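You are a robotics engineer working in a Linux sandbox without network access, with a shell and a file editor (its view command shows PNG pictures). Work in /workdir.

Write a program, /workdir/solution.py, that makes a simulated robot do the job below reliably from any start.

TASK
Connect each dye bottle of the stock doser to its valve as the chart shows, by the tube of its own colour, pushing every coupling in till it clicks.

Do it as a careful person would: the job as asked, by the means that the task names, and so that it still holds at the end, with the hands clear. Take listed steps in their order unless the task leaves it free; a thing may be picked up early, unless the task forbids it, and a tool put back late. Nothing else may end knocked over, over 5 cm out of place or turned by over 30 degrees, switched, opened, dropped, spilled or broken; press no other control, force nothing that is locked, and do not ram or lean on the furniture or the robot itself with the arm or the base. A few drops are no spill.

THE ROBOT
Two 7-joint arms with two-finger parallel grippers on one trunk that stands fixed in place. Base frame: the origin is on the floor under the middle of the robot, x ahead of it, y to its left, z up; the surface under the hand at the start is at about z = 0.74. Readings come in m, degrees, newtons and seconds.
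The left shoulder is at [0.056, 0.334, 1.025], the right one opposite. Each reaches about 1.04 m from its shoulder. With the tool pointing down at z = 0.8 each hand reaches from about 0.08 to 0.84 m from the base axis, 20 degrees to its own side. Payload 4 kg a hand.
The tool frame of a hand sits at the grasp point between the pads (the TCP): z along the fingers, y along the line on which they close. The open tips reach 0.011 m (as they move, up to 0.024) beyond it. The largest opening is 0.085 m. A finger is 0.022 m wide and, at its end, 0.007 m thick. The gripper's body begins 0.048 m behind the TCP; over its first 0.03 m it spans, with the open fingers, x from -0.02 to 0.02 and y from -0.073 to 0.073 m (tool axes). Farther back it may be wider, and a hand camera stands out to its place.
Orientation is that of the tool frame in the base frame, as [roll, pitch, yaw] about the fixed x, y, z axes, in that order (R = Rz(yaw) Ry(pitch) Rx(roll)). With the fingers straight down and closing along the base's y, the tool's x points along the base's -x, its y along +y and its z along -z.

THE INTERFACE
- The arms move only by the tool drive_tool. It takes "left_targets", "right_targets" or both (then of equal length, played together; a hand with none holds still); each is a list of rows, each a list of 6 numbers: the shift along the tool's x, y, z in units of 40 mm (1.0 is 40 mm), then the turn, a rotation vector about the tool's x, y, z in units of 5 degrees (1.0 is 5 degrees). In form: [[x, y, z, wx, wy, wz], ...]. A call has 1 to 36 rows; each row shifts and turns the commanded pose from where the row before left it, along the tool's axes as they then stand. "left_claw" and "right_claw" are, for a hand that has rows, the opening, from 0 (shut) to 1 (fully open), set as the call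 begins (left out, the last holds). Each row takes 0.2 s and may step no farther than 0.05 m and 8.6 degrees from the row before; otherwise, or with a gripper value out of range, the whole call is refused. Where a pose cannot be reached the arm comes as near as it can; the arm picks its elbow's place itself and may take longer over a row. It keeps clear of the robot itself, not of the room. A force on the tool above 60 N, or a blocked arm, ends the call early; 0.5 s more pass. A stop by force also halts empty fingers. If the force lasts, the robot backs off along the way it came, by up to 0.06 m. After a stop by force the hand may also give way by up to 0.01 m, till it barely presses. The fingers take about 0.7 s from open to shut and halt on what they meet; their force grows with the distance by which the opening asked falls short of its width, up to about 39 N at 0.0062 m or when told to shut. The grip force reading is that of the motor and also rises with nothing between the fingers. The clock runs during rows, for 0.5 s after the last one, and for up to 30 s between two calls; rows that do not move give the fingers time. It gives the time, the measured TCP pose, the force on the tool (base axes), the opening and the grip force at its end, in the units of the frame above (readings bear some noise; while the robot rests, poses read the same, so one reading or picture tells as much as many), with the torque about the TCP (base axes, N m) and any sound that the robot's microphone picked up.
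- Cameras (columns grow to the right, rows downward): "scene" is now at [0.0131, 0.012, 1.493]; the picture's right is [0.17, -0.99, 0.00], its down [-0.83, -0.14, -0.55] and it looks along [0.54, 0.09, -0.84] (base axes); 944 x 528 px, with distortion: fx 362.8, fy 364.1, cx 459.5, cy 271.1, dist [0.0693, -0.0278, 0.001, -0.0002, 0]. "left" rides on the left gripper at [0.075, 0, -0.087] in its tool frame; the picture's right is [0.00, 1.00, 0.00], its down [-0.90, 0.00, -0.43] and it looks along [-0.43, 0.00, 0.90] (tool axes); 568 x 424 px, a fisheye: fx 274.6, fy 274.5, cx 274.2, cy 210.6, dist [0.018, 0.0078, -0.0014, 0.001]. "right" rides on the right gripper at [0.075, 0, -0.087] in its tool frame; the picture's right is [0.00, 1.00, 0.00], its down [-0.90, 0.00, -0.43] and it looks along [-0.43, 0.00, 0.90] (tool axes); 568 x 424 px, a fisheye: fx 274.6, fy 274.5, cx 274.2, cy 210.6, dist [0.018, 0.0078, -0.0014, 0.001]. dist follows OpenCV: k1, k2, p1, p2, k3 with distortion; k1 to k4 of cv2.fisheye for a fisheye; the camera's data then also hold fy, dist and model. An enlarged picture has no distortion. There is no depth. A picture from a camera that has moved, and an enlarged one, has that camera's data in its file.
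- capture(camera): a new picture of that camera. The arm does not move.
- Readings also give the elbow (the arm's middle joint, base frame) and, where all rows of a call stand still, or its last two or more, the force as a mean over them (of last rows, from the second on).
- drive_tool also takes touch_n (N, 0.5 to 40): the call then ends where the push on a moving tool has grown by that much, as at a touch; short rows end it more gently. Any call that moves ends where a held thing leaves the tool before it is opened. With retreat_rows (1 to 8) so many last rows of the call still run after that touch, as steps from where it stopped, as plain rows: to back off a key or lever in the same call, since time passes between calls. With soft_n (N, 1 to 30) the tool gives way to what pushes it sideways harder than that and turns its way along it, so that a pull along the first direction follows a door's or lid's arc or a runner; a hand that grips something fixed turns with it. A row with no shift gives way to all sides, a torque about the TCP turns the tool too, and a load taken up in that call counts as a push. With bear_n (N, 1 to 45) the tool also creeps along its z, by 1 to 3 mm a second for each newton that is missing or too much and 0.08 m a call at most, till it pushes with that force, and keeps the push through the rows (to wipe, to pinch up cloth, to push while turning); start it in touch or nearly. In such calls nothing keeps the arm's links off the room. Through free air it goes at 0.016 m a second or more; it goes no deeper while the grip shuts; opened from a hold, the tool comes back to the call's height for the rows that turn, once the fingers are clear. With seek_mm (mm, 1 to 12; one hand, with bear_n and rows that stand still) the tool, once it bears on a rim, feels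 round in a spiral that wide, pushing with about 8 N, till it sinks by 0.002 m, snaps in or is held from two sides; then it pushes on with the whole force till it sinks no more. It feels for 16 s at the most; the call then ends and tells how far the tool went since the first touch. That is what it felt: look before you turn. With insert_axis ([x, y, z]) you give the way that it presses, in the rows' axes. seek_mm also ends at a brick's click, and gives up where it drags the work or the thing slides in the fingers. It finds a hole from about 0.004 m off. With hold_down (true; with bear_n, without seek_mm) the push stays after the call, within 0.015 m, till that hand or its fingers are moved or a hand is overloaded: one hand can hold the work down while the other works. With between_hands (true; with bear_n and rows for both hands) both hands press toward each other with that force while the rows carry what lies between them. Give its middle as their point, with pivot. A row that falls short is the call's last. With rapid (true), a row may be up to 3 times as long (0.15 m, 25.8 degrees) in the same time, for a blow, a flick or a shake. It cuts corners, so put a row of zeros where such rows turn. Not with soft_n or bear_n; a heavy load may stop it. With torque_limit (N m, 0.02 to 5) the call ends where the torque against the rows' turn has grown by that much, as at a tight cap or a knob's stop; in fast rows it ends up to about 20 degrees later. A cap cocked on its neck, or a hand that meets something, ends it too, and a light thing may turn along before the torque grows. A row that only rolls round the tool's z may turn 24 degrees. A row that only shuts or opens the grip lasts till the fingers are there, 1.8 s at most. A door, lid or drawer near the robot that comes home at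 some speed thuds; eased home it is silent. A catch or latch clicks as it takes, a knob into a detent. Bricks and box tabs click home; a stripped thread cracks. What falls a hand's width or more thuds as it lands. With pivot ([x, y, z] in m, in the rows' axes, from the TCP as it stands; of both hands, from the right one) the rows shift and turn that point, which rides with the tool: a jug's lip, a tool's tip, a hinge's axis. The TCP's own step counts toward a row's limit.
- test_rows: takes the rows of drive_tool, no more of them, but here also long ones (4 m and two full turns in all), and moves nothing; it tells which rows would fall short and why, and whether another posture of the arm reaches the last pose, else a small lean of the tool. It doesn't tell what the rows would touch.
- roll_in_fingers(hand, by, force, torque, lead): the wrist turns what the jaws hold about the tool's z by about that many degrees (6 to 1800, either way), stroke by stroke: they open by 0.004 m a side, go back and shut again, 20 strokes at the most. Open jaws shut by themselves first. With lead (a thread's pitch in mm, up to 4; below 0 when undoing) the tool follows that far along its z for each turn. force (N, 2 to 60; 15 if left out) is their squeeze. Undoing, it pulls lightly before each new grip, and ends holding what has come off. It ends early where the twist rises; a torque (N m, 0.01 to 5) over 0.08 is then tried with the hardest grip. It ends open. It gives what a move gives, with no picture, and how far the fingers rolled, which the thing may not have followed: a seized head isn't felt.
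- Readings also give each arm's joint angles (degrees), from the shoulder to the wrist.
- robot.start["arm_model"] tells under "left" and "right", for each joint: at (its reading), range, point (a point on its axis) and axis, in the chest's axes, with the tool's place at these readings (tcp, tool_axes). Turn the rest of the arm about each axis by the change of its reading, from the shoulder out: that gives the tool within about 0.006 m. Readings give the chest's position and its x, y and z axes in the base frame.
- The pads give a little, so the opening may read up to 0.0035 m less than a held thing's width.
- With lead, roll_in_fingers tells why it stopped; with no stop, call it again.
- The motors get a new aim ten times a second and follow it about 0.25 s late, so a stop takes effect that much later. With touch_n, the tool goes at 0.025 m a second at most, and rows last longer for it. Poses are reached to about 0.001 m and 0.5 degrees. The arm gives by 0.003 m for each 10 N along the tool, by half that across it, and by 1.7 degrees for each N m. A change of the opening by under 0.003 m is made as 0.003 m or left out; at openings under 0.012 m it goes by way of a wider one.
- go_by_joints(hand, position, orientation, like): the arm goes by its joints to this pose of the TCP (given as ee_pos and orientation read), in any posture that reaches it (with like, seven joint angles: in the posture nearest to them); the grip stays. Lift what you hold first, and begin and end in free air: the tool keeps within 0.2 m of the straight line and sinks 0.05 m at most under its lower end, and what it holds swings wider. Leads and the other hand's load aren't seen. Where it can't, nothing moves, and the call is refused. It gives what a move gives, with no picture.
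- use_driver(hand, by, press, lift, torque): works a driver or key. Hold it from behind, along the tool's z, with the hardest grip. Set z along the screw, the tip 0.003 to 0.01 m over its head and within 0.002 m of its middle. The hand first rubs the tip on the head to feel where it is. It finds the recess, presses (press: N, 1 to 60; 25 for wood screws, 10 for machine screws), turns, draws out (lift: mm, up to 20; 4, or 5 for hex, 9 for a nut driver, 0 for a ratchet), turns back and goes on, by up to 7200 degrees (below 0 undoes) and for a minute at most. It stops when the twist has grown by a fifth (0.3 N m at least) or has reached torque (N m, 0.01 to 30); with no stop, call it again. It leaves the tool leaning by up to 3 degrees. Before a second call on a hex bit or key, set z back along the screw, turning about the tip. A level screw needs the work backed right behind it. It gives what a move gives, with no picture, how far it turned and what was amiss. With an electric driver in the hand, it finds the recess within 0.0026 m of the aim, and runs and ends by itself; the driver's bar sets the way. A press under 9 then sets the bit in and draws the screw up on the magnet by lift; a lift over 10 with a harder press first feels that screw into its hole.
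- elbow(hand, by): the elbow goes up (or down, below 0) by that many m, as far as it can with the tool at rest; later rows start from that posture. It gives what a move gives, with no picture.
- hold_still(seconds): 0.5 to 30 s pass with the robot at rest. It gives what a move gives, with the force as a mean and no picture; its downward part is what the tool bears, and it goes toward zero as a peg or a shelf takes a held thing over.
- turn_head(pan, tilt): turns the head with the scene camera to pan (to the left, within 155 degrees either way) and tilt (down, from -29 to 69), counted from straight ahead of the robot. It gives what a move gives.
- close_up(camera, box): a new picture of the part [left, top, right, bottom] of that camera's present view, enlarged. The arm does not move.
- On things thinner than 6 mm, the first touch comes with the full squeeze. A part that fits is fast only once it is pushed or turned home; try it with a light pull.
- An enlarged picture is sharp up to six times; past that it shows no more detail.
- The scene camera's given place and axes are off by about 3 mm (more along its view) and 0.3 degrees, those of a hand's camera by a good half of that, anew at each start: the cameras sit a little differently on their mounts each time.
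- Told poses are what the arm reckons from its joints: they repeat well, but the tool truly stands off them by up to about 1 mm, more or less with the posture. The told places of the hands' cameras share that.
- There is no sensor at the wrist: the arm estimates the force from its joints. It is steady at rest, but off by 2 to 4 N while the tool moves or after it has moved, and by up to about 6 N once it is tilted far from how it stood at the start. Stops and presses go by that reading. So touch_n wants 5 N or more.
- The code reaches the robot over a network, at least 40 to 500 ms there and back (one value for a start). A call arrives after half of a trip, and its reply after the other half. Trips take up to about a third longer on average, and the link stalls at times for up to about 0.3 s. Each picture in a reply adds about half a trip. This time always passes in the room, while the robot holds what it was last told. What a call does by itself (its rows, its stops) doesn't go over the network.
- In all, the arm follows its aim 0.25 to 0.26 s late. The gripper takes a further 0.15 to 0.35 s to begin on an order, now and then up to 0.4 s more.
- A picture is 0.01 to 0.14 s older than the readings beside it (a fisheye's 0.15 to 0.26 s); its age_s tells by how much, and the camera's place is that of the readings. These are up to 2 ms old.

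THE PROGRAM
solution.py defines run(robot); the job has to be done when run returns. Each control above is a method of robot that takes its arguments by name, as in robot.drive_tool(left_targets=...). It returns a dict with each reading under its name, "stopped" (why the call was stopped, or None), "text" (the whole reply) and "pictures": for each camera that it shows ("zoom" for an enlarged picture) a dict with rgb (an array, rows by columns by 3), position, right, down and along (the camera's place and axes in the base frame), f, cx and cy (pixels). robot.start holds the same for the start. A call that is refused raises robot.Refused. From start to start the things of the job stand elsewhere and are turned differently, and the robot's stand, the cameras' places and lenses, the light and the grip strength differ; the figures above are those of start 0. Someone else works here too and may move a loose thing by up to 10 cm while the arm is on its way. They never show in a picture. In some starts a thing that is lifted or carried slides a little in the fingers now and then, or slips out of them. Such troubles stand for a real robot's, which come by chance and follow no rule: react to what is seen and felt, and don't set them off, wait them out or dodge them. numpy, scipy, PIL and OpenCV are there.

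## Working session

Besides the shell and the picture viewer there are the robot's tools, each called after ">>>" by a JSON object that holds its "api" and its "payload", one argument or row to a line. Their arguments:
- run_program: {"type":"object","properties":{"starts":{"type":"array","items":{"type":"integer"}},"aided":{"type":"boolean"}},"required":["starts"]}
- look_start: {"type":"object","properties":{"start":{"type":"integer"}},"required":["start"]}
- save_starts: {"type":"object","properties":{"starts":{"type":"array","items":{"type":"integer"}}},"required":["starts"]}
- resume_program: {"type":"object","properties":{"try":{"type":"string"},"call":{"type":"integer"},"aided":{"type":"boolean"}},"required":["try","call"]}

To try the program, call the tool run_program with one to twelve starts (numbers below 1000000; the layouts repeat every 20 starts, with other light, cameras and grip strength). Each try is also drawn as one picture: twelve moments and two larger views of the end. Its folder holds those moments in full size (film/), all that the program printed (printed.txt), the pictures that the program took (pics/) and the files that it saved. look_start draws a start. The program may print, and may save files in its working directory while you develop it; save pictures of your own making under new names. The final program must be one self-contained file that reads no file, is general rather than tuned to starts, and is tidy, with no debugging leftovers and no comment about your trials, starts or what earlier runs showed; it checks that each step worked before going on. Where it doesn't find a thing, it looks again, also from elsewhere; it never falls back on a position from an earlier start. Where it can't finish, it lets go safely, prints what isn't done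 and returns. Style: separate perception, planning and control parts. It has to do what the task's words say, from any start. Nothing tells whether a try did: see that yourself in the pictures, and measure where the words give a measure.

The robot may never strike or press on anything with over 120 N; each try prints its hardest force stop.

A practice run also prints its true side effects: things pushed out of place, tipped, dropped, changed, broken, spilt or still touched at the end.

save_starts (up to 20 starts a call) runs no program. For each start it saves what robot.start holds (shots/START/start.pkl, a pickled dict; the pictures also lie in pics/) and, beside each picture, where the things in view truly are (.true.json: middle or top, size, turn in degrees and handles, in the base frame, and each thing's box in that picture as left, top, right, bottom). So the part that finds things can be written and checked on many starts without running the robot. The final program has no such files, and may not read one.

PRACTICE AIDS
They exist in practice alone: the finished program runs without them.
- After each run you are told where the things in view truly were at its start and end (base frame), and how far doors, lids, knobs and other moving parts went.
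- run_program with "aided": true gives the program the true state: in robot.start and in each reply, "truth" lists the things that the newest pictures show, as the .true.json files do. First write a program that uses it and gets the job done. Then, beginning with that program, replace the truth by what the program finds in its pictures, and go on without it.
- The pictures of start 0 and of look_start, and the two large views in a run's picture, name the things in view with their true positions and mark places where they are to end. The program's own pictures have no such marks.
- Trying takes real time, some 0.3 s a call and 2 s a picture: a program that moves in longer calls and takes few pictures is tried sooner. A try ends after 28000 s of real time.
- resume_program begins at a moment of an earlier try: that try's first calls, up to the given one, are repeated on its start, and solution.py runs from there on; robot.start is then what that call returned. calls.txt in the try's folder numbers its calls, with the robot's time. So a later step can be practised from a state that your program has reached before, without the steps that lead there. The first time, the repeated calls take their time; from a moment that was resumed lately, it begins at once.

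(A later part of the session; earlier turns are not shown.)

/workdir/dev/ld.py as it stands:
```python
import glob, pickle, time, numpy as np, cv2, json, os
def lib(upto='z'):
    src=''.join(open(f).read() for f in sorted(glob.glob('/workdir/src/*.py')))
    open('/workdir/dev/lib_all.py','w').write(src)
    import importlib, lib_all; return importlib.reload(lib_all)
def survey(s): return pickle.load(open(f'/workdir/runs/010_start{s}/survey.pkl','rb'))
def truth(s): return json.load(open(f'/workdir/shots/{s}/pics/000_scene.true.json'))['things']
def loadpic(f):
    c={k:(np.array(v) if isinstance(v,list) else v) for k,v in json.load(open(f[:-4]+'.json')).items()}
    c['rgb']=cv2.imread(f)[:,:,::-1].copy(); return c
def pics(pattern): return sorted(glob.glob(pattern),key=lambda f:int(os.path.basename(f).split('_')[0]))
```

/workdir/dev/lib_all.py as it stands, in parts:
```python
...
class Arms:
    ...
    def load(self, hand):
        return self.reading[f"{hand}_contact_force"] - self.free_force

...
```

```bash
cd /workdir; cat sim/tubes.py sim/strat.py sim/cal.py sim/l20.py sim/show.py; ls runs
```

```text
"""My own rough model of the tubes, for comparing strategies. Table top at z=0, base x/y."""
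import mujoco, numpy as np, json, cv2
from scipy.spatial.transform import Rotation as R
COL=('red','yellow','blue','black'); N=20; LEN=0.53
BOT=dict(red=.21,yellow=.158,blue=.106,black=.054); VAL=dict(red=-.1615,yellow=-.0655,blue=-.2095,black=-.1135)
def unit(h): return np.array([np.cos(np.radians(h)),np.sin(np.radians(h)),0])
def wrap(a): return (a+180)%360-180
def layout(s):
    T=list({(t['name'],tuple(t['centre'])):t for c in ('scene','left','right') for t in json.load(open(f'/workdir/shots/{s}/pics/000_{c}.true.json'))['things']}.values())
    D=[t for t in T if t['name']=='stock doser'][0]; h=D['yaw']+90
    face=np.array(D['centre'])-0.063*unit(h); face[2]=0; U={}
    for c in COL:
        cs=np.array([t['centre'] for t in T if t['name']==c+' coupling']); tb=[t for t in T if t['name']==c+' dosing tube']
        m=cs.mean(0); w=m-np.array(tb[0]['centre']); hd=np.degrees(np.arctan2(w[1],w[0]))
        p=m-0.0127*unit(hd); U[c]=(p[:2],hd)
    near=min(U['red'][0][0]-0.06,face[0]-0.33); left=max(U['blue'][0][1],U['red'][0][1])+0.065
    return dict(face=face,h=h,U=U,near=near,left=left)
def rest():
    l=LEN/N; turn=np.zeros(N+1); m=N//2
    turn[m-1:m+2]=(48,90,48); turn[[m-4,m+4]]=-3
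    return l,turn
class Sim:
    def __init__(s,lay,EI=4.5e-4,w=0.022,mc=0.008,mu=0.7,GJ=0.7,seed=0,only=COL):
        s.lay=lay; l,turn=rest(); s.l=l; rng=np.random.default_rng(seed); k=EI/l; s.cols=only
        hd=np.cumsum(turn)[:N]; gap=l*np.sin(np.radians(hd)).sum()
        def coup(name,sg): # body x axis: sg*pin direction
            return f'''<geom type="cylinder" size=".0085" fromto="{-sg*.013} 0 0 {sg*.016} 0 0" mass="{mc*.75}" condim="6" friction="{mu} 1e-3 1e-4"/><geom type="capsule" size=".003" fromto="{sg*.016} 0 0 {sg*.042} 0 0" mass="{mc*.2}"/><geom type="capsule" size=".0037" fromto="{-sg*.018} 0 0 {-sg*.013} 0 0" mass="{mc*.05}"/><site name="{name}" quat="{'1 0 0 0' if sg>0 else '0 0 0 1'}"/>'''
        b=''; eq=''
        J=f'<joint type="ball" stiffness="{k}" damping="{k*0.04}" armature="{k*1e-4}"/>'
        for c in only:
            p,h=lay['U'][c]; h=h+rng.normal(0,2); p=np.r_[p+rng.normal(0,.004,2),0]+unit(h+90)*gap/2+(0,0,.0165)
            q=R.from_euler('yz',(3.0,h+180),degrees=True).as_quat(scalar_first=True)
            b+=f'<body name="{c}0" pos="{p[0]} {p[1]} {p[2]}" quat="{q[0]} {q[1]} {q[2]} {q[3]}"><freejoint/>'+coup(c+'0',-1)
            for i in range(N):
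                b+=f'<body name="{c}_{i}" pos="{.0215 if i==0 else l} 0 0" euler="0 0 {turn[i]}">'+(J if i else J.replace(f'stiffness="{k}"',f'stiffness="{2*k}"'))+f'<geom type="capsule" size=".0025" fromto="0 0 0 {l} 0 0" mass="{w*l}"/>'
            b+=f'<body name="{c}1" pos="{l+.0215} 0 0">'+J.replace('<joint','<joint pos="-.0215 0 0"').replace(f'stiffness="{k}"',f'stiffness="{2*k}"')+coup(c+'1',1)+'</body>'*(N+2)
            for e in '01':
                b+=f'<body name="m{c}{e}" mocap="true"><site name="m{c}{e}"/></body>'
                eq+=f'<weld name="{c}{e}" site1="{c}{e}" site2="m{c}{e}" active="false" solref="0.006 1" solimp="0.99 0.999 0.001" torquescale="0.3"/>'
        f=lay['face']+0.06*unit(lay['h'])
        x=f'''<mujoco><option timestep="0.003" integrator="implicitfast" iterations="30" tolerance="1e-6" cone="pyramidal" jacobian="sparse"/>
        <default><geom friction="{mu} 1e-3 1e-5" solref="0.008 1" solimp="0.97 0.995 0.001"/></default><worldbody>
        <geom type="box" pos="{lay['near']+.5} {lay['left']-.8} -.015" size=".5 .8 .015"/>
        <geom type="box" pos="{f[0]} {f[1]} .044" size=".06 .24 .04" euler="0 0 {lay['h']}"/>
        <body name="hand" mocap="true" pos="0 0 1"><geom type="box" pos="0 .016 .05" size=".011 .006 .056"/><geom type="box" pos="0 -.016 .05" size=".011 .006 .056"/></body>
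        {b}</worldbody><equality>{eq}</equality></mujoco>'''
        s.m=mujoco.MjModel.from_xml_string(x); s.d=mujoco.MjData(s.m); s.plugged={}; s.frames=[]; s.fmax=0
        s.step(0.8)
    def step(s,t): mujoco.mj_step(s.m,s.d,int(t/0.003))
    def pos(s,e): return s.d.site(e).xpos.copy()
    def mat(s,e): return s.d.site(e).xmat.reshape(3,3).copy()
    def head(s,e): a=s.mat(e)[:,0]; return np.degrees(np.arctan2(a[1],a[0]))
    def line(s,c): return np.array([s.d.body(f'{c}_{i}').xpos for i in range(N)]+[s.pos(c+'1')-.0215*s.mat(c+'1')[:,0]])
    def dense(s,c):
        P=s.line(c); t=np.linspace(0,N,5*N+1); return np.stack([np.interp(t,np.arange(N+1),P[:,k]) for k in range(3)],1)
    def loc(s,p): v=p-s.lay['face']; return np.array([v@unit(s.lay['h']+90),-v@unit(s.lay['h']),v[2]])
    def world(s,l,o,z): return s.lay['face']+l*unit(s.lay['h']+90)-o*unit(s.lay['h'])+(0,0,z)
    def ends(s,c): return sorted([e for e in (c+'0',c+'1') if e not in s.plugged],key=lambda e:s.loc(s.pos(e))[1])
    def grab(s,e):
        s.e=e; s.p=s.pos(e); s.h=s.head(e); A=s.mat(e); s.tilt=np.degrees(np.arcsin(A[2,0]))
        s.roll=(R.from_euler('yz',(-s.tilt,s.h),degrees=True).inv()*R.from_matrix(A))
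        s._set(); s.d.eq_active[s.m.equality(e).id]=1
    def _set(s,hand=True):
        i=s.m.body('m'+s.e).mocapid[0]; s.d.mocap_pos[i]=s.p
        s.d.mocap_quat[i]=(R.from_euler('yz',(-s.tilt,s.h),degrees=True)*s.roll).as_quat(scalar_first=True)
    def move(s,p,h=None,v=0.13):
        p0,h0,t0=s.p.copy(),s.h,s.tilt; h=h0 if h is None else h
        n=int(max(np.linalg.norm(p-p0)/v,abs(h-h0)/90,0.1)/0.012)+1
        for a in np.arange(1,n+1)/n:
            s.p=p0+(p-p0)*a; s.h=h0+(h-h0)*a; s.tilt=t0*(1-a); s._set(); mujoco.mj_step(s.m,s.d,4)
        s.step(0.09)
        rows=(s.d.efc_type==0)&(s.d.efc_id==s.m.equality(s.e).id); s.fmax=max(s.fmax,np.linalg.norm(s.d.efc_force[rows][:3]))
    def drop(s): s.d.eq_active[s.m.equality(s.e).id]=0; s.step(0.4)
    def plug(s,e,slot,z=0.077,via=(),turn=0):
        s.grab(e); H=s.h+wrap(s.lay['h']-s.h)+turn; s.move(np.r_[s.p[:2],z]); h0=s.h
        for p,share in via: s.move(s.world(*p),h0+(H-h0)*share)
        s.move(s.world(slot,.073,z),H); s.move(s.world(slot,.073,.033)); s.move(s.world(slot,.047,.033))
        s.plugged[e]=slot
        for g in range(s.m.ngeom):
            if s.m.geom_bodyid[g]==s.m.body(e).id and abs(s.m.geom_size[g,0]-.003)<1e-5: s.m.geom_contype[g]=s.m.geom_conaffinity[g]=0
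        s.move(s.world(slot,.0175,.033)); s.step(0.2)
    def carry(s,e,p,h,z=0.032):
        s.grab(e); s.move(np.r_[s.p[:2],z]); s.move(np.r_[p[:2],z],s.h+wrap(h-s.h)); s.move(np.r_[p[:2],.0087]); s.drop()
    def state(s,e):
        """. clean, c crowded (pin is free), B buried, D at the doser, E off the table"""
        p=s.pos(e); A=s.mat(e); h=s.head(e)
        if p[2]<0.002 or p[0]<s.lay['near']-.005 or p[1]>s.lay['left']+.005: return 'E'
        l,o,_=s.loc(p); across=abs(np.sin(np.radians(h-s.lay['h'])))
        if abs(l)<.29 and o<.035+.04*across: return 'D'
        pts=[]
        for c in s.cols:
            P=s.dense(c); pts.append(P[6:] if e==c+'0' else P[:-6] if e==c+'1' else P)
            for k in '01':
                if c+k!=e:
                    q,B=s.pos(c+k),s.mat(c+k); sd=unit(s.head(c+k)+90)
                    pts+=[q+np.outer(np.linspace(-.013,.016,5),B[:,0])+d*sd for d in (-.006,0,.006)]+[q+np.outer([.025,.035,.043],B[:,0])]
        P=np.concatenate(pts)-p; a,b=P@unit(h),np.abs(P@unit(h+90))
        if not ((abs(a)<.014)&(b<.021)).any() and p[2]<.012: return '.'
        if not ((abs(a-.033)<.013)&(b<.015)).any(): return 'c'
        return 'B'
    def draw(s,label='',sc=420):
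        W,H=int(.85*sc),int(.56*sc); im=np.full((H,W,3),150,np.uint8); f=s.lay['face']
        def px(p): return tuple(int(v*16) for v in ((f[1]+.38-p[1])*sc,(f[0]+.08-p[0])*sc))
        cv2.fillPoly(im,[np.array([px(p) for p in ((s.lay['near'],s.lay['left']),(2,s.lay['left']),(2,-2),(s.lay['near'],-2))])],(225,230,235),shift=4)
        cv2.fillPoly(im,[np.array([px(s.world(l,o,0)) for l,o in ((.24,0),(-.24,0),(-.24,-.12),(.24,-.12))])],(200,180,160),shift=4)
        segs=[]; C=dict(red=(30,30,200),yellow=(0,190,230),blue=(200,70,20),black=(30,30,30))
        for c in s.cols:
            P=s.dense(c); segs+=[((a[2]+b[2])/2,a,b,C[c],2) for a,b in zip(P,P[1:])]
            for k in '01':
                p,x=s.pos(c+k),s.mat(c+k)[:,0]; segs+=[(p[2]-1e-4,p-.021*x,p+.044*x,(130,130,130),2),(p[2],p-.008*x,p+.009*x,C[c],6)]
        for z,a,b,c,t in sorted(segs,key=lambda x:x[0]): cv2.line(im,px(a),px(b),c,t,cv2.LINE_AA,4)
        cv2.putText(im,label,(3,H-5),0,.42,(160,0,160),1,cv2.LINE_AA); s.frames.append(im); return im
def sheet(rows,path='/workdir/view/t.png'):
    n=max(map(len,rows)); cv2.imwrite(path,np.vstack([np.hstack(r+[r[0]*0]*(n-len(r))) for r in rows]))
from tubes import *; import time,sys,pickle
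from multiprocessing import Pool
C=dict(k='black',y='yellow',b='blue',r='red')
LAY=[s for s in range(20) if s!=16]
def play(a):
    name,s,seed=a; S=Sim(layout(s),seed=seed); out=''; S.draw(f'{s}')
    for w in name.split():
        c=C[w[0]]; E=S.ends(c); e=E[0] if w[1]=='f' else E[-1]
        st=S.state(e); out+=st
        z=float(w[3:])/100 if w[3:] else 0.077
        S.plug(e,(BOT if w[2]=='B' else VAL)[c],z=z); S.draw(w+' '+st)
    return out,S.fmax,S.frames
def run(name,lays=LAY,seed=0,show=None):
    t=time.time(); R=Pool(2).map(play,[(name,s,seed) for s in lays],1)
    allc=''.join(r[0] for r in R)
    print(name,'|',' '.join(r[0]+('!' if r[1]>8 else '') for r in R),'|',{k:allc.count(k) for k in 'cBDE'},f'{time.time()-t:.0f}s',flush=True)
    pickle.dump(R,open('/tmp/'+name.replace(' ','_')+'.pkl','wb'))
    return R
if __name__=='__main__':
    for n in sys.argv[1:]: run(n)
from tubes import *; import time,sys
from multiprocessing import Pool
def job(kw):
    t=time.time(); fr=[]
    S=Sim(layout(0),only=('black','red'),**kw); S.draw(str(kw))
    S.carry(S.ends('black')[0],np.array([.517,-.278]),-90); S.draw('draw')
    S.plug(S.ends('red')[0],VAL['red']); S.draw('redval'); S.plug(S.ends('red')[0],BOT['red']); S.draw(f'{time.time()-t:.0f}s'); fr+=S.frames
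    S=Sim(layout(0),only=('black',),**kw); S.plug(S.ends('black')[0],BOT['black']); S.draw('blabot')
    return fr+S.frames
if __name__=='__main__':
    sheet(Pool(2).map(job,[dict(),dict(EI=4e-4),dict(EI=1e-3),dict(EI=4e-4,mc=.02)]))
from tubes import *
from multiprocessing import Pool
def job(s):
    S=Sim(layout(s),EI=4e-4); return S.draw(str(s))
if __name__=='__main__':
    f=Pool(2).map(job,range(20)); sheet([f[i:i+5] for i in range(0,20,5)])
from tubes import *; import sys,pickle
R=pickle.load(open('/tmp/'+sys.argv[1].replace(' ','_')+'.pkl','rb'))
rows=[[cv2.resize(f[:,15:-30],None,fx=.68,fy=.68,interpolation=cv2.INTER_AREA) for f in R[int(i)][2]] for i in sys.argv[2:]]
sheet(rows)
002_start0
003_start0
004_start0
005_start0
006_start0
007_start0
008_start0
009_start1
009_start2
009_start3
009_start8
010_start0
010_start1
010_start2
010_start3
010_start4
010_start5
010_start6
010_start7
010_start8
010_start9
011_start0
011_start3
011_start5
011_start7
012_start0
012_start3
012_start5
012_start6
012_start7
012_start8
013_start0
013_start1
013_start3
013_start5
013_start7
013_start8
014_start0
014_start2
014_start3
014_start5
014_start6
014_start9
015_start2
016_start2
017_start0
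018_start1
018_start10
018_start11
018_start13
018_start15
018_start17
018_start18
018_start19
018_start3
018_start4
018_start5
018_start7
019_start10
020_start21
020_start22
020_start23
020_start24
020_start26
020_start28
020_start29
020_start30
020_start32
020_start35
020_start36
020_start37
021_start40
021_start41
021_start45
021_start47
021_start49
021_start51
021_start52
021_start53
021_start54
021_start55
021_start58
021_start59
022_start47
023_start45
024_start49
025_start40
025_start45
025_start47
025_start49
025_start52
025_start53
025_start55
025_start61
025_start63
025_start64
025_start76
025_start77
026_start49
026_start55
026_start63
026_start66
026_start68
026_start75
026_start80
026_start85
026_start92
026_start93
026_start96
026_start97
```

```bash
cd /workdir; cat dev/sv.py dev/lk.py dev/debug_tail.py dev/build.sh
```

```text
# usage: sv.py COLS WIDTH RUN:call,call ... ; the last survey picture before each call (after it, with a trailing +)
import sys; from ld import *
cols,w=map(int,sys.argv[1:3]); ims=[]
for a in sys.argv[3:]:
    run,idx=a.split(':'); d=f'/workdir/runs/{run.replace(".","_start")}'
    LOG=[x for x in pickle.load(open(d+'/log.pkl','rb'))[1] if isinstance(x[2],dict)]
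    files=[f for f in pics(d+'/pics/*zoom*.png') if json.load(open(f[:-4]+'.json'))['position'][2]>1.3]
    calls=[i for i,x in enumerate(LOG) if x[0]=='close_up' and x[1]['camera']=='scene']
    for n in idx.split(','):
        k=max(j for j,i in enumerate(calls) if i<int(n)); im=cv2.imread(files[k]); im=im[:int(im.shape[0]*.9),:int(im.shape[1]*.86)]
        h=int(w*.6); s=min(w/im.shape[1],h/im.shape[0]); im=cv2.resize(im,None,fx=s,fy=s,interpolation=cv2.INTER_AREA); c=np.zeros((h,w,3),np.uint8); c[:im.shape[0],:im.shape[1]]=im[:h,:w]
        cv2.putText(c,f'{run}:{n}',(4,h-8),0,.55,(255,0,255),2); ims.append(c)
ims+=[ims[0]*0]*(-len(ims)%cols); cv2.imwrite('/workdir/view/t.png',np.vstack([np.hstack(ims[i:i+cols]) for i in range(0,len(ims),cols)]))
from ld import *; import re, sys
from scipy.spatial.transform import Rotation as R
def looks(L,pat,colour=None):
    for d in sorted(glob.glob(f'/workdir/runs/{pat}')):
        st,LOG=pickle.load(open(d+'/log.pkl','rb')); LOG=[x for x in LOG if isinstance(x[2],dict)]; N=open(d+'/notes.txt').read(); S=pickle.load(open(d+'/states.pkl','rb'))
        files=[f for f in sorted(glob.glob(d+'/pics/*.png')) if ('left' in f or 'right' in f) and '000_' not in f]
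        pos=np.array([json.load(open(f[:-4]+'.json'))['position'] for f in files])
        for l in N.split('\n'):
            m=re.match(r'#(\d+)-(\d+) look_closely\[(\w+) (\w+)\((.*?),s(.*?)\)',l)
            if not m or 'TROUBLE' in l or (colour and m[4]!=colour): continue
            a,b,hand=int(m[1]),int(m[2]),m[3]; x,y,z,h,dip=eval(m[5]); s=S[a]; ps=[]; T={}
            for i in range(a,b):
                if LOG[i][0]!='capture': continue
                q=LOG[i-1][2]; A=R.from_euler('xyz',q[hand+'_orientation'],degrees=True).as_matrix()
                meta=LOG[i][2]['pictures'][hand]; dd=np.linalg.norm(pos-np.array(meta['position']),axis=1)
                f=files[int(np.argmin(dd))]
                ps.append((f,A@s['offsets'][hand],np.array(q[hand+'_ee_pos'])+L.FINGERS@A.T))
                T.update({(t['name'],tuple(t['centre'])):t for t in LOG[i][2].get('truth',[]) if 'coupling' in t['name']})
            seen=(L.Coupling if float(m[6])>0 else L.Piece)(m[4],np.array([x,y,z]),float(h))
            yield dict(tag=d.split('/')[-1].replace('_start','.')+f'#{a}',hand=hand,doser=L.Doser(*s['doser']),plugged=s['plugged'],seen=seen,pics=ps,truth=list(T.values()))
def close(L,k):
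    V=[L.TableView(L.Picture(loadpic(f),o),k['seen'].centre,0.115,0.0006,[g,*L.doser_blockers(k['doser'],())]) for f,o,g in k['pics']]
    return L.CloseView(V,k['seen'].centre)
def tile(ims,n,path='/workdir/view/t.png'):
    ims=ims+[ims[0]*0]*(-len(ims)%n); cv2.imwrite(path,np.vstack([np.hstack(ims[i:i+n]) for i in range(0,len(ims),n)]))
def surveys(L,pat):
    for d in sorted(glob.glob(f'/workdir/runs/{pat}')):
        st,LOG=pickle.load(open(d+'/log.pkl','rb')); LOG=[x for x in LOG if isinstance(x[2],dict)]; S=pickle.load(open(d+'/states.pkl','rb'))
        files=[f for f in pics(d+'/pics/*zoom*.png')]
        calls=[i for i,x in enumerate(LOG) if x[0]=='close_up']
        if len(files)!=len(calls): print(d,'MISMATCH',len(files),len(calls)); continue
        F=dict(zip(calls,files)); seen=set()
        for n,s in sorted(S.items()):
            i=max(i for i in calls if i<n and LOG[i][1]['camera']=='scene')
            if i in seen: continue
            seen.add(i); T=[t for t in LOG[i][2].get('truth',[]) if 'coupling' in t['name']]
            yield dict(tag=d.split('/')[-1].replace('_start','.')+f'#{n}',doser=L.Doser(*s['doser']),plugged=s['plugged'],file=F[i],off=s['offsets']['scene'],truth=T,table=L.Table(s['table'].reshape(-1,2).min(0),s['table'].reshape(-1,2).max(0)))
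def view(L,k): return L.table_view(L.Picture(loadpic(k['file']),k['off']),k['doser'],k['plugged'],[],k['table'])
def holds(L,pat):
    for d in sorted(glob.glob(f'/workdir/runs/{pat}')):
        st,LOG=pickle.load(open(d+'/log.pkl','rb')); LOG=[x for x in LOG if isinstance(x[2],dict)]
        files=pics(d+'/pics/*zoom*.png'); calls=[i for i,x in enumerate(LOG) if x[0]=='close_up']
        if len(files)!=len(calls): print(d,'MISMATCH',len(files),len(calls)); continue
        F=dict(zip(calls,files))
        for l in open(d+'/notes.txt'):
            m=re.search(r'#(\d+)-(\d+) check_hold\[(\w+) H\((.*?)\) (\w+)\].*geo err\((.*?)\) new',l)
            if not m: continue
            i=int(m[2])-1; h=m[3]; q=LOG[i-1][2]; A=R.from_euler('xyz',q[h+'_orientation'],degrees=True).as_matrix()
            hd=L.heading_of(A[:,1])-90; lean,roll=np.degrees(np.arcsin([A[:,2]@L.unit(hd),A[2,1]]))
            P=L.Pose(np.array(q[h+'_ee_pos']),hd,lean,roll); x,z,ln=eval(m[4]); g=[float(re.sub('[a-z]','',x)) for x in m[6].split(',')]
            pic=L.Picture(loadpic(F[i])); pic.position=pic.position+L.camera_aside(pic,P)*P.axes[:,1]
            yield dict(tag=d.split('/')[-1].replace('_start','.')+f'#{i}',pic=pic,pose=P,hold=L.Hold(np.array([x,0,z])/1e3,ln),colour=m[5],ahead=-g[0],dip=90-g[3]-g[4],gz=g[2],hand=h)


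# ---------------- development only ----------------
import pickle as _pk, traceback as _tb, time as _time
_LOG = []
class _Proxy:
    def __init__(s, robot):
        s._r = robot; s.start = robot.start; s.Refused = robot.Refused; s.n = 0; s.truth = []; s._d = None
    def __getattr__(s, name):
        def call(**kw):
            try:
                r = getattr(s._r, name)(**kw)
            except s.Refused as e:
                _LOG.append((name, kw, e.args)); print('REFUSED', name, e); raise
            s.n += 1
            q = {k: v for k, v in r.items() if k != 'pictures'}
            q['pictures'] = {c: {k: v for k, v in p.items() if k != 'rgb'} for c, p in (r.get('pictures') or {}).items()}
            _LOG.append((name, kw, q))
            if r.get('truth'):
                s.truth = r['truth']
                for t in s.truth:
                    if t['name'] == 'stock doser' and (t['centre'], t['yaw']) != getattr(s, '_d', None):
                        s._d = t['centre'], t['yaw']; _note(f'  #{s.n} doser truth {s._d}')
            if name in ('drive_tool', 'go_by_joints'):
                ex = [l for l in r['text'].split('\n') if not l.startswith(('left', 'right', 'chest', 'head', 'time'))]
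                if ex or r['stopped']: _note(f'  #{s.n} t={r["time_s"]} {r["stopped"]} {ex}')
            return r
        return call
_NOTES = []
def _note(t): _NOTES.append(t)
def _fmt(x):
    if isinstance(x, Piece): return f'{x.colour}({x.centre[0]:.3f},{x.centre[1]:.3f},{x.centre[2]:.4f},{x.heading:.0f},{x.dip:.0f},s{getattr(x,"score",0):.2f})'
    if isinstance(x, Grasp): return f'G(r{x.handle.radius*1e3:.1f},d{(FINGER_TIP-x.pose.local(x.handle.piece.centre)[2])*1e3:.1f},l{x.pose.lean:.0f},r{x.pose.roll:.0f},o{x.opening*1e3:.0f},c{x.cost:.2f})'
    if isinstance(x, Hold): return f'H({x.offset[0]*1e3:.1f},{x.offset[2]*1e3:.1f},{x.lean:.1f})'
    if isinstance(x, Pose): return f'P({x.position[0]:.4f},{x.position[1]:.4f},{x.position[2]:.4f},{x.heading:.1f},{x.lean:.1f})'
    if isinstance(x, list) and x and isinstance(x[0], Grasp): return f'{len(x)}x' + _fmt(x[0])
    if isinstance(x, (list, tuple)): return '[' + ' '.join(map(_fmt, x)) + ']'
    if isinstance(x, Picture): return 'pic'
    if isinstance(x, CloseView): return 'close'
    if isinstance(x, Step): return f'<{x.key[-1]} {_fmt(x.piece)} {x.slot}>'
    if isinstance(x, Doser): return f'D({x.x:.4f},{x.y:.4f},{x.heading:.2f})'
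    if isinstance(x, np.ndarray): return str(np.round(x, 4))
    if isinstance(x, float): return f'{x:.4g}'
    return str(x)
def _trace(cls, name, after=None):
    f = getattr(cls, name)
    def g(self, *a, **k):
        n0 = _P.n
        if name in ('do', 'press_home'):
            _STATES[n0] = dict(doser=(self.doser.x, self.doser.y, self.doser.heading), links=self.links, plugged=dict(self.plugged), unseated=dict(self.unseated), table=np.array([self.table.low, self.table.high]), offsets={k: v.copy() for k, v in self.eyes.offsets.items()}, setbacks=Counter(self.setbacks), failed=list(self.failed_grasps))
        try:
            r = f(self, *a, **k)
        except Trouble as e:
            _note(f'#{n0}-{_P.n} {name}{_fmt(a)} TROUBLE {e} ' + (after(self, a, None) if after else '')); raise
        _note(f'#{n0}-{_P.n} {name}{_fmt(a)} -> {_fmt(r)} ' + (after(self, a, r) if after else ''))
        return r
    setattr(cls, name, g)
_STATES = {}
def _err(c):
    T = [t for t in _P.truth if t['name'] == c.colour + ' coupling']
    if not T: return ''
    t = min(T, key=lambda t: level_distance(t['centre'], c.at(0.0115))); e = (c.at(0.0115) - t['centre']) * 1e3
    return f'err({e@unit(c.heading):.1f},{e@unit(c.heading+90):.1f},{e[2]:.1f},tilt{t["tilt"]:.0f},dip{c.dip:.0f})'
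def _hand(self, a, r):
    h = a[0]; R = self.arms.reading
    return f'{_fmt(self.arms.pose(h))} w{R[h+"_width"]} g{R[h+"_grip_force"]} F{R[h+"_contact_force"]} t{R["time_s"]}'
def _holderr(self, a, r):
    if not r: return ''
    P = self.arms.pose(a[0]); f = lambda H: _err(Piece(a[2], P.world(H.offset), P.heading, H.lean - P.lean))
    return f'geo {f(a[1])} new {f(r[1])} read {_fmt(read_hold(r[0], P, a[1], a[2]))}'
def _pushes(self, a, r):
    out = []; u = unit(self.doser.heading)
    for n, kw, q in _LOG[::-1]:
        if 'pivot' not in kw: break
        out.append(-(np.array(q[a[0] + '_contact_force']) - self.arms.free_force) @ u)
    return f'n{len(out)} peak{max(out):.0f} gap{1e3*gap_at(self.doser, self.arms.pose(a[0]), a[1]):.1f} {"click" if self.arms.clicked else "NOCLICK"}'
for _n, _a in dict(
        find_doser=lambda s, a, r: _fmt(s.doser),
        measure_doser=lambda s, a, r: _fmt(s.doser) + _fmt(list(s.eyes.offsets.values())) + str([(t["centre"], t["yaw"]) for t in _P.truth if t["name"] == "stock doser"]),
        survey=lambda s, a, r: f'plugged {sorted(s.scene.plugged)} ' + ' '.join(_fmt(c) + f'L{len(s.scene.traces[c])}' for c in s.scene.loose) if s.scene else '',
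        choose_grasp=None, check_hold=_holderr, push_home=_pushes, do=None, look_closely=lambda s, a, r: f'sink {r.sink*1e3:.1f} standoff {s.eyes.standoffs[a[0]]*1e3:.1f}' if r else '', comes_out=_hand,
        choose_hand=None, pick=lambda s, a, r: _hand(s, a, r) + ' ' + _err(a[1].handle.piece), carry=_hand, lay_down=_hand, plug_in=_hand, enter=_hand, leave_in=_hand, withdraw=_hand, hold_doser=_hand, press_home=None, let_go=_hand).items():
    if hasattr(Job, _n): _trace(Job, _n, _a)
_run = run
def run(robot):
    global _P
    _P = _Proxy(robot); t = _time.process_time()
    try:
        _run(_P)
    except Exception:
        _tb.print_exc(); print('CRASH')
    finally:
        _note(f'cpu {_time.process_time()-t:.0f}')
        if type(robot).__name__ != 'Replay':
            _pk.dump(({k: v for k, v in robot.start.items() if k != 'pictures'}, _LOG), open('log.pkl', 'wb'))
            _pk.dump(_STATES, open('states.pkl', 'wb'))
            open('notes.txt', 'w').write('\n'.join(_NOTES) + '\n')
#!/bin/bash
cd /workdir
if [ "$1" = final ]; then cat src/*.py > solution.py; else cat src/*.py dev/debug_tail.py > solution.py; fi
python -m py_compile solution.py && (python -m pyflakes solution.py 2>/dev/null | grep -v '_P' ); wc -l solution.py
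```

```bash
cd /workdir; python dev/sv.py 5 380 025.40:17 025.61:17 020.22:17 026.63:17 025.64:17 025.45:17 026.66:17 025.47:17 026.68:17 026.49:17 020.30:17 021.51:17 025.52:17 025.53:17 021.54:17 026.55:17 025.76:17 025.77:17 021.58:17 021.59:17; cp view/t.png view/t1.png;  python dev/sv.py 5 380 025.40:999 025.61:999 020.22:999 026.63:999 025.64:999 025.45:999 026.66:999 025.47:999 026.68:999 026.49:999 020.30:999 021.51:999 025.52:999 025.53:999 021.54:999 026.55:999 025.76:999 025.77:999 021.58:999 021.59:999; python dev/brief.py '025_*' | cut -c1-420
```

```text
== 025_start40 t=713 | 1#16 blaV r-90 body1.1 p22 | 2#55 blaB r-82 p21 | 3#95 yelV r-94 p24 | 4#137 yelB l-90 p23 | 5#177 bluB l100 p22 | 6#224 bluV r-252 p23 | 7#269 redV l96 p22 | 8#311 redB l94 p16
    All four tubes are connected.
== 025_start45 t=872 | 1#17 blaV r-89 p19 | 2#57 blaB l-78 SEEK p22 | 3#94 yelV r-93 p19 | 4#133 yelB l-89 SEEK p15 | 5#168 bluB l89 p16 | 6#205 bluV l85 p17 | 7#243 redV l95 pin2.0 laid | 8#266 redV l93 SEEK p17 | 9#304 redB l84 !left hand did not reach its goal !left hand did not reach its goal laid | 10#330 redB l57 p18
    All four tubes are connected.
== 025_start47 t=814 | 1#17 blaV r-48 p18 | 2#56 blaB r-62 pin1.5 laid | 3#79 blaB r-62 SEEK p16 | 4#116 yelV r-99 pin2.1 !did not shut cleanly on yellow t !did not shut cleanly on yellow t | 5#136 yelV r-100 pin2.1 laid | 6#160 yelV r-98 p16 | 7#197 yelB r-103 p19 | 8#237 bluB l89 p24 | 9#280 bluV r92 p17 | 10#320 redV r114 pin1.9 laid | 11#345 redV r108 p16 | 12#384 redB l128 p25
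    All four tubes are connected.
== 025_start49 t=1272 | 1#17 blaV r-82 p24 | 2#58 blaB r-68 p24 | 3#100 yelV r-108 p26 | 4#142 yelB r-113 p23 | 5#185 bluB l89 SEEK p26 | 6#231 bluV r-266 p19 | 7#276 redV r-246 !there is no room for at red tube | 8#296 redV r-242 p26 | 9#342 redB r-188 !there is no room for at red tube | 10#365 redB r-188 !there is no room for at red tube | 11#387 drawred r-2 !there is no room for at red tube | 12#408 redB r-188 !th
    Not done: the red tube at its bottle.
== 025_start52 t=709 | 1#16 blaV r-89 p25 | 2#58 blaB r-84 p24 | 3#99 yelV r-90 p24 | 4#142 yelB l-79~ p26 | 5#184 bluB l86 p25 | 6#228 bluV r-271~ p18 | 7#271 redV l86 p23 | 8#315 redB l94 p23
    All four tubes are connected.
== 025_start53 t=663 | 1#17 blaV r-103 body1.4 p24 | 2#58 blaB r-84 p23 | 3#101 yelV r-90 p24 | 4#142 yelB r-92 p23 | 5#185 bluB l82 p19 | 6#226 bluV r-268 p16 | 7#267 redV r87 body1.4 p22 | 8#306 redB l83 p17
    All four tubes are connected.
== 025_start55 t=1266 | 1#17 blaV r-89 p23 | 2#58 blaB r-92 p15 | 3#96 clearblu l54 tube2.6 laid | 4#119 yelV r-74 p24 | 5#160 yelB r-90 p16 | 6#199 bluB l71 pin1.8 laid | 7#222 bluB l68 p25 | 8#272 bluV r-265 p21 | 9#315 redV r27 body1.0 SEEK p25 | 10#371 redB l68 !there is no room for at red tube | 11#394 redB l68 !there is no room for at red tube | 12#413 redB r16 !red is not where it was seen | 13#436 redB l68 !t
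    Not done: the red tube at its bottle.
== 025_start61 t=995 | 1#16 blaV r-95 body1.0 p20 | 2#57 blaB r-88 p23 | 3#100 clearblu l104 body1.4 !left arm was stopped: stopped in !left arm was stopped: stopped in !left arm was stopped: stopped in | 4#125 yelV l-18 p27 | 5#167 yelB l-96 p17 | 6#208 bluB l105 pin1.5 laid | 7#231 bluB l121 tube2.1 laid | 8#255 bluB l118 tube2.1 !left arm was stopped: stopped in !left arm was stopped: stopped in laid | 9#280 bluB 
    All four tubes are connected.
== 025_start63 t=1241 | 1#16 blaB r-86 body1.2 p24 | 2#56 blaV r-87 p25 | 3#97 yelV r-86 pin2.2 laid | 4#120 yelV r-81 p27 | 5#162 yelB l278~ p17 | 6#207 bluB l125 body1.5 p22 | 7#252 bluV r-258 body1.1 p25 | 8#297 redV r-278~ body1.1 p23 | 9#341 redB l182 !red is not where it was seen | 10#357 redB l176 !red is not where it was seen | 11#373 drawred r5 tube2.1 laid | 12#397 redB l259~ !red is not where it was seen |
    Not done: the red tube at its bottle.
== 025_start64 t=1005 | 1#16 blaB r-78 p24 | 2#58 blaV r-73 p24 | 3#98 yelV r-74 !there is no room for at yellow t | 4#113 yelV r-84 !there is no room for at yellow t | 5#128 yelV r-74 body4.4 p26 | 6#171 yelB r-89 p25 | 7#215 bluB l131 pin1.5 laid | 8#238 bluB l133 p23 | 9#279 bluV r-206 p23 | 10#324 redV r93~ pin2.0 laid | 11#350 redV r92~ p25 | 12#393 redB l104 p26
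    All four tubes are connected.
== 025_start76 t=749 | 1#16 blaV r-81 pin2.1 laid | 2#39 blaV r-80 pin1.5 laid | 3#61 blaV NONE | 3#62 blaV r-80 p23 | 4#104 blaB r-75 p23 | 5#146 yelV r-76 body1.0 p22 | 6#187 yelB r-86 p22 | 7#232 bluB l91 p25 | 8#277 bluV r79 p19 | 9#316 redV r92 p25 | 10#361 redB l104 p19
    All four tubes are connected.
== 025_start77 t=674 | 1#17 blaV r-89 p19 | 2#59 blaB r-88 p19 | 3#98 yelV r-6 SEEK p22 | 4#134 yelB l61 p20 | 5#173 bluB l88 p25 | 6#215 bluV r-276 p22 | 7#259 redV r88~ p18 | 8#297 redB l96 p24
    All four tubes are connected.
```

View /workdir/view/t1.png

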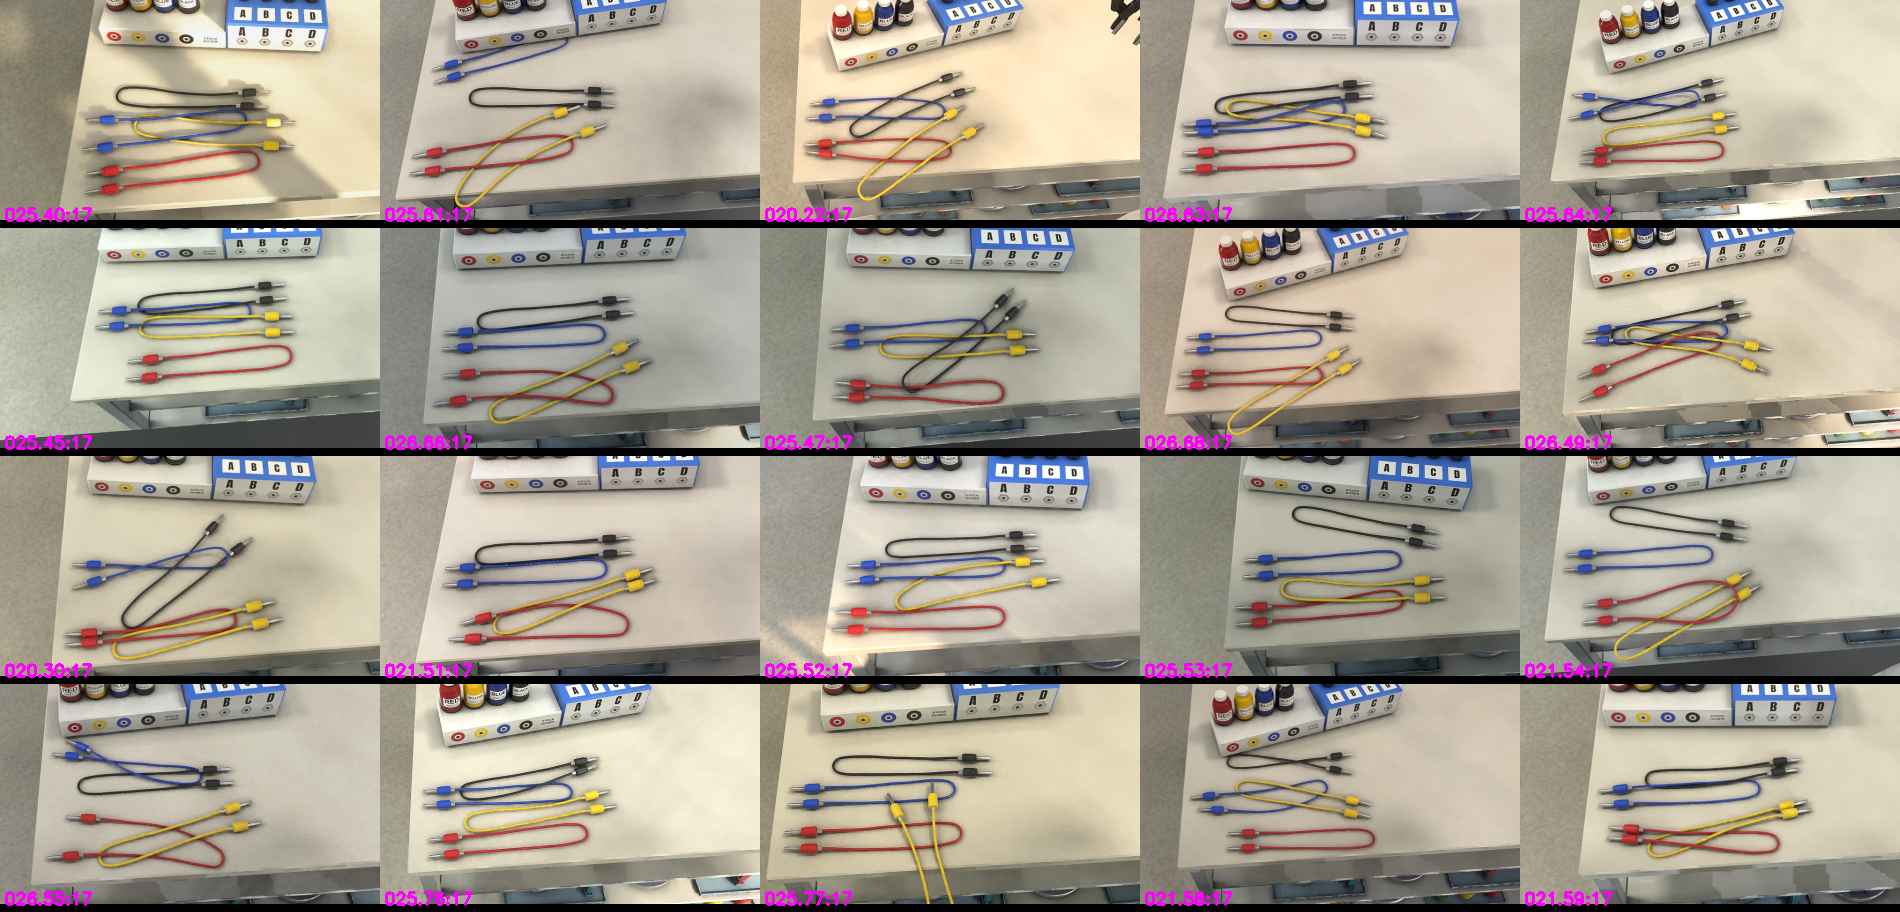

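View /workdir/view/t.png

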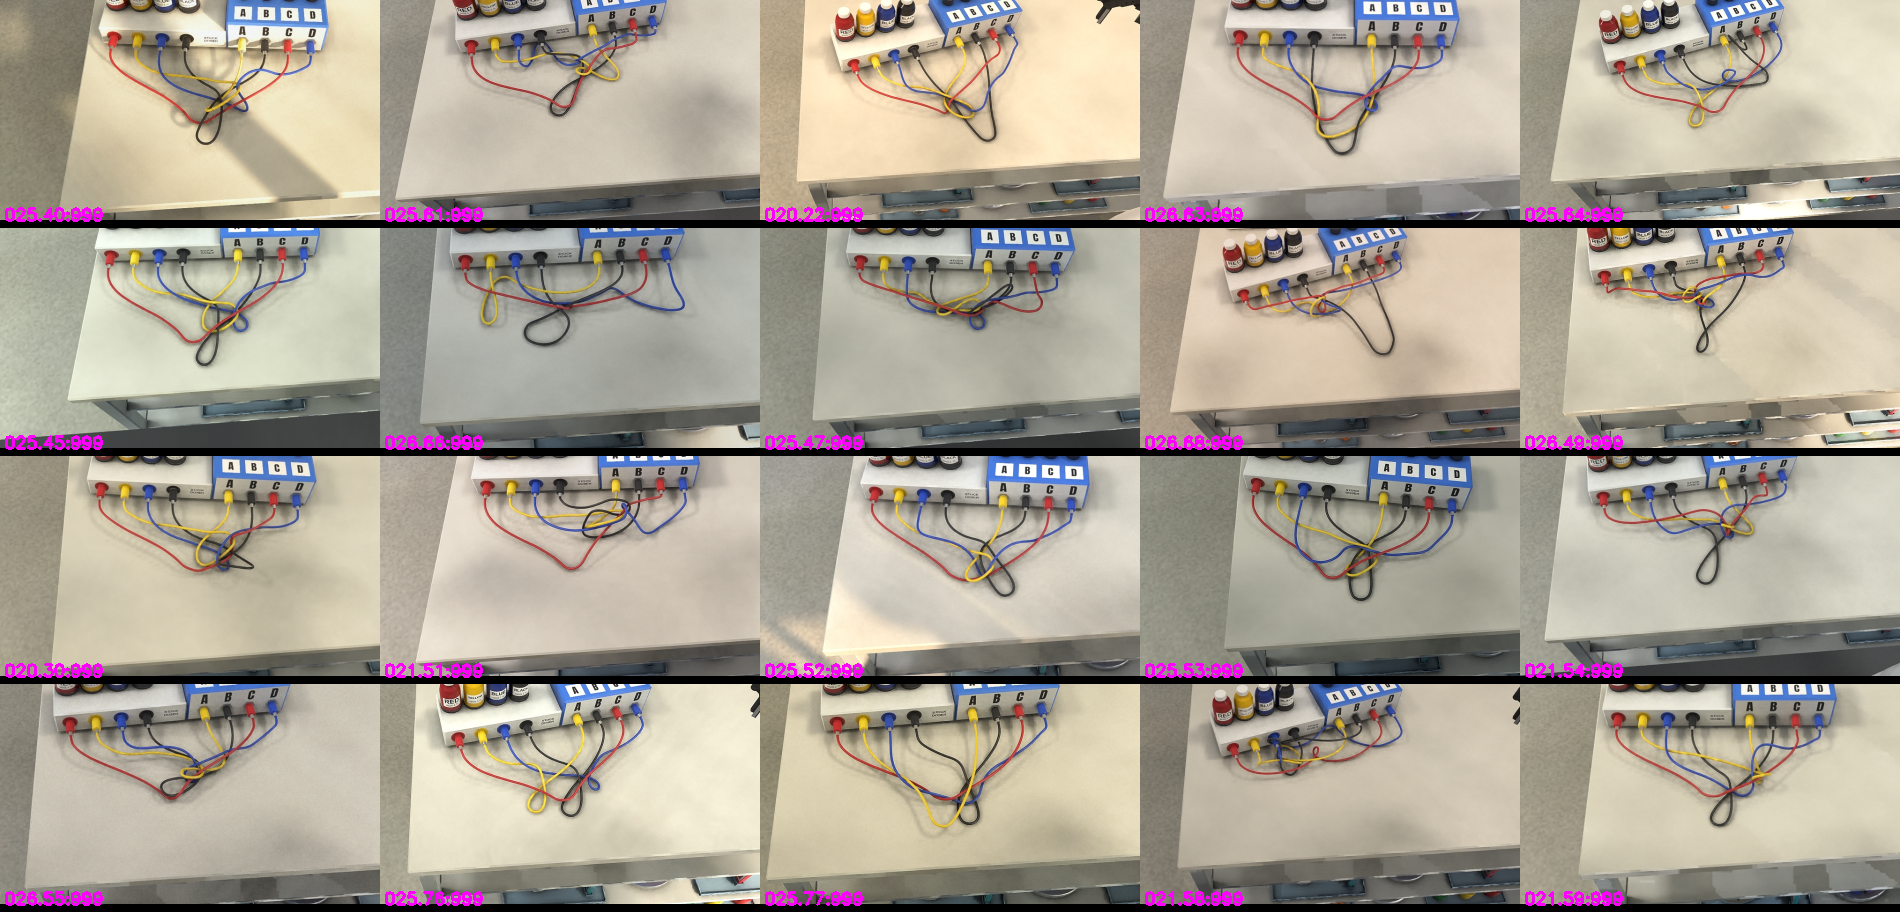

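```bash
ls -la /tmp/*.pkl 2>/dev/null; cd /workdir/sim; cat > /tmp/lst.py <<'E'
import pickle,glob
for f in sorted(glob.glob('/tmp/*_*.pkl')):
    try:
        R=pickle.load(open(f,'rb')); allc=''.join(r[0] for r in R)
        print(f[5:-4],'|',' '.join(r[0]+('!' if r[1]>8 else '') for r in R),{k:allc.count(k) for k in 'cBDE'})
    except Exception as e: print(f,e)
E
python /tmp/lst.py
```

```text
-rw-r--r-- 1 agent agent 43047997 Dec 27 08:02 /tmp/bfV_bnB_kfB_knV_yfB_ynV_rfV_rnB.pkl
-rw-r--r-- 1 agent agent   335473 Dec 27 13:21 /tmp/feat_018.pkl
-rw-r--r-- 1 agent agent   312585 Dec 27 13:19 /tmp/feat_020.pkl
-rw-r--r-- 1 agent agent    16682 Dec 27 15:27 /tmp/herr.pkl
-rw-r--r-- 1 agent agent 17430970 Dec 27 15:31 /tmp/holds.pkl
-rw-r--r-- 1 agent agent 43047997 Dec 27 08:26 /tmp/kfB15_knV15_yfB15_ynV15_bfV15_bnB15_rfV15_rnB15.pkl
-rw-r--r-- 1 agent agent 43047997 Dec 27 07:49 /tmp/kfB_knV_yfB_ynV_bfV_bnB_rfV_rnB.pkl
-rw-r--r-- 1 agent agent 43047997 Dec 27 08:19 /tmp/kfB_yfB_knV_ynV_bfV_bnB_rfV_rnB.pkl
-rw-r--r-- 1 agent agent 43047997 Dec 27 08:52 /tmp/kfV_knB_yfV_ynB_bfV_bnB_rfV_rnB.pkl
-rw-r--r-- 1 agent agent 43047997 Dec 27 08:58 /tmp/kfV_yfV_bfB_rfB_knB_ynB_bnV_rnV.pkl
-rw-r--r-- 1 agent agent 43047997 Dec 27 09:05 /tmp/kfV_yfV_knB_ynB_bfB_bnV_rfB_rnV.pkl
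-rw-r--r-- 1 agent agent 43047997 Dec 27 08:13 /tmp/kfV_yfV_knB_ynB_bfV_bnB_rfV_rnB.pkl
-rw-r--r-- 1 agent agent 43047997 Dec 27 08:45 /tmp/kfV_yfV_ynB_knB_bfV_bnB_rfV_rnB.pkl
-rw-r--r-- 1 agent agent 43047997 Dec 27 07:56 /tmp/yfB_ynV_kfB_knV_bfV_bnB_rfV_rnB.pkl
-rw-r--r-- 1 agent agent 43047997 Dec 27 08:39 /tmp/yfV_kfV_knB_ynB_bfV_bnB_rfV_rnB.pkl
-rw-r--r-- 1 agent agent 43047997 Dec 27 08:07 /tmp/ynV_yfB_knV_kfB_bfV_bnB_rfV_rnB.pkl
bfV_bnB_kfB_knV_yfB_ynV_rfV_rnB | ..B..... DD..c..c! ...cB... ..BBB.c. cDBcB.c. .DD.cccB ....BccD ..cBc... ..ccEEc.! cc.ccBc. ..B...cc c...c... ..Dcccc. ..DDBB.. ....BBc. DD.cc.B. ....Bcc. .c..c... ..c.B... {'c': 38, 'B': 19, 'D': 11, 'E': 2}
/tmp/feat_018.pkl 0
/tmp/feat_020.pkl 0
kfB15_knV15_yfB15_ynV15_bfV15_bnB15_rfV15_rnB15 | .B...Ec. ..c.D...! ....DB.. .cBccBc. c.cBDBc. .c.cc.BE .c..c.c. ..cc.... ........ .cccc.c. cc...Bcc .cc.c.c. .B...B.. D....Ec. ..c.ccc. c...D... ...Bc... ..BB.Bc. .....cB. {'c': 39, 'B': 15, 'D': 5, 'E': 3}
kfB_knV_yfB_ynV_bfV_bnB_rfV_rnB | .B.B.... ..c.D.c.! ..ccD... .cB...c. ccB..cc. ...c..c. .cccccB. ..c..... ..E..... .c.c.B.. cB...BcB .Bccc... .c..cc.. Dc..cBc. .cccc.c. ccccDD.. .cBBc... ..cB..c. .c..c.D. {'c': 46, 'B': 14, 'D': 6, 'E': 1}
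kfB_yfB_knV_ynV_bfV_bnB_rfV_rnB | ..B.ccc. ....D.B.! ...cDc.. ..cB.Bc. c....Bc. ...cB.cB ..ccc..c .c.c.cc. ....c... ..c.c... c.B..B.c ..B.c... ..B.c... D...cEc. .cccc.c. c.c.DD.. ..c.c... ...cc.c. ..c.c.c. {'c': 43, 'B': 11, 'D': 5, 'E': 1}
kfV_knB_yfV_ynB_bfV_bnB_rfV_rnB | .c...... ..B.D.cc! ..c..... ..c..... c.c.cc.. ......c. ..c..... ..c...c. ..c..... ........ cD...ccc .cc..... ......c. D...c... ..c..... ccc.DD.. ...B.... ...c.c.. ........ {'c': 28, 'B': 2, 'D': 5, 'E': 0}
kfV_yfV_bfB_rfB_knB_ynB_bnV_rnV | .c...... .BD...DB! .BD....c .c.....E cBc..... ..c....E ...c..cD .c...... .c...... ......c. c..cD.c. .c.....E .c...... D.c..... .B.....E cBD...B. ....cB.. .c...... .......E {'c': 20, 'B': 8, 'D': 7, 'E': 5}
kfV_yfV_knB_ynB_bfB_bnV_rfB_rnV | .c....c. .B..DDc.! .B..D... .c...... cB..c... ....c.c. ......c. .c....c. .c...... ....c... c.D.c.cc .c..c... .c....cE D...c... .B....c. cB..D.c. ..c..... .c.c.c.. ......c. {'c': 30, 'B': 5, 'D': 6, 'E': 1}
kfV_yfV_knB_ynB_bfV_bnB_rfV_rnB | .c...c.. .B..D.c.! .B..D... .c...c.. cB..cc.. ....c.c. ......cE .c...... .c...... ....c.c. c.D.cccc .c..cB.. .c....c. D...ccD. .B....c. cB..DD.. ..c..... .c.c.c.. ........ {'c': 32, 'B': 6, 'D': 7, 'E': 1}
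kfV_yfV_ynB_knB_bfV_bnB_rfV_rnB | .c...c.. .B..D.c.! .B...... .c...c.. cB..cc.. ....c.c. .......c .c...... .c...... ........ c..Dc..E .c..c... .c....c. D...cc.. .B...... cB..DD.. ........ .cc..... .....c.. {'c': 25, 'B': 5, 'D': 5, 'E': 1}
yfB_ynV_kfB_knV_bfV_bnB_rfV_rnB | .B.c.ccE ....D.c.! ...BDcc. ..Bcccc. ..c..cc. .c..c.BB ...ccc.. .c...cc. ....c... ..ccc.c. ..B..cc. ..cccB.. ...ccc.. ..D....E ccccc.c. ..ccD... .B.cc... .....cc. ...ccEcE {'c': 49, 'B': 8, 'D': 4, 'E': 4}
yfV_kfV_knB_ynB_bfV_bnB_rfV_rnB | ..c..c.. .cc.D...! .B..D... .c..c... .B..c... ....c.c. ....c..c ....c... .c...... .c..c... .BD...cE ..c..... ........ .D..cc.. c.B..... .cB.DD.. ..cc.... .c.c.B.. ........ {'c': 25, 'B': 6, 'D': 6, 'E': 1}
ynV_yfB_knV_kfB_bfV_bnB_rfV_rnB | ..cDcc.. cBcDD.c.! .cBDc... ..cDcB.. ..cDD...! ...D..c. ..cDc... ...D..c. .BB..... ..cDc.B. ..cD.ccc! ..BD.... .ccDcc.. ...Dc..E c.B..... ..cDDD.. .ccD.... ..cD.c.. ...Dc.c. {'c': 34, 'B': 8, 'D': 21, 'E': 1}
```

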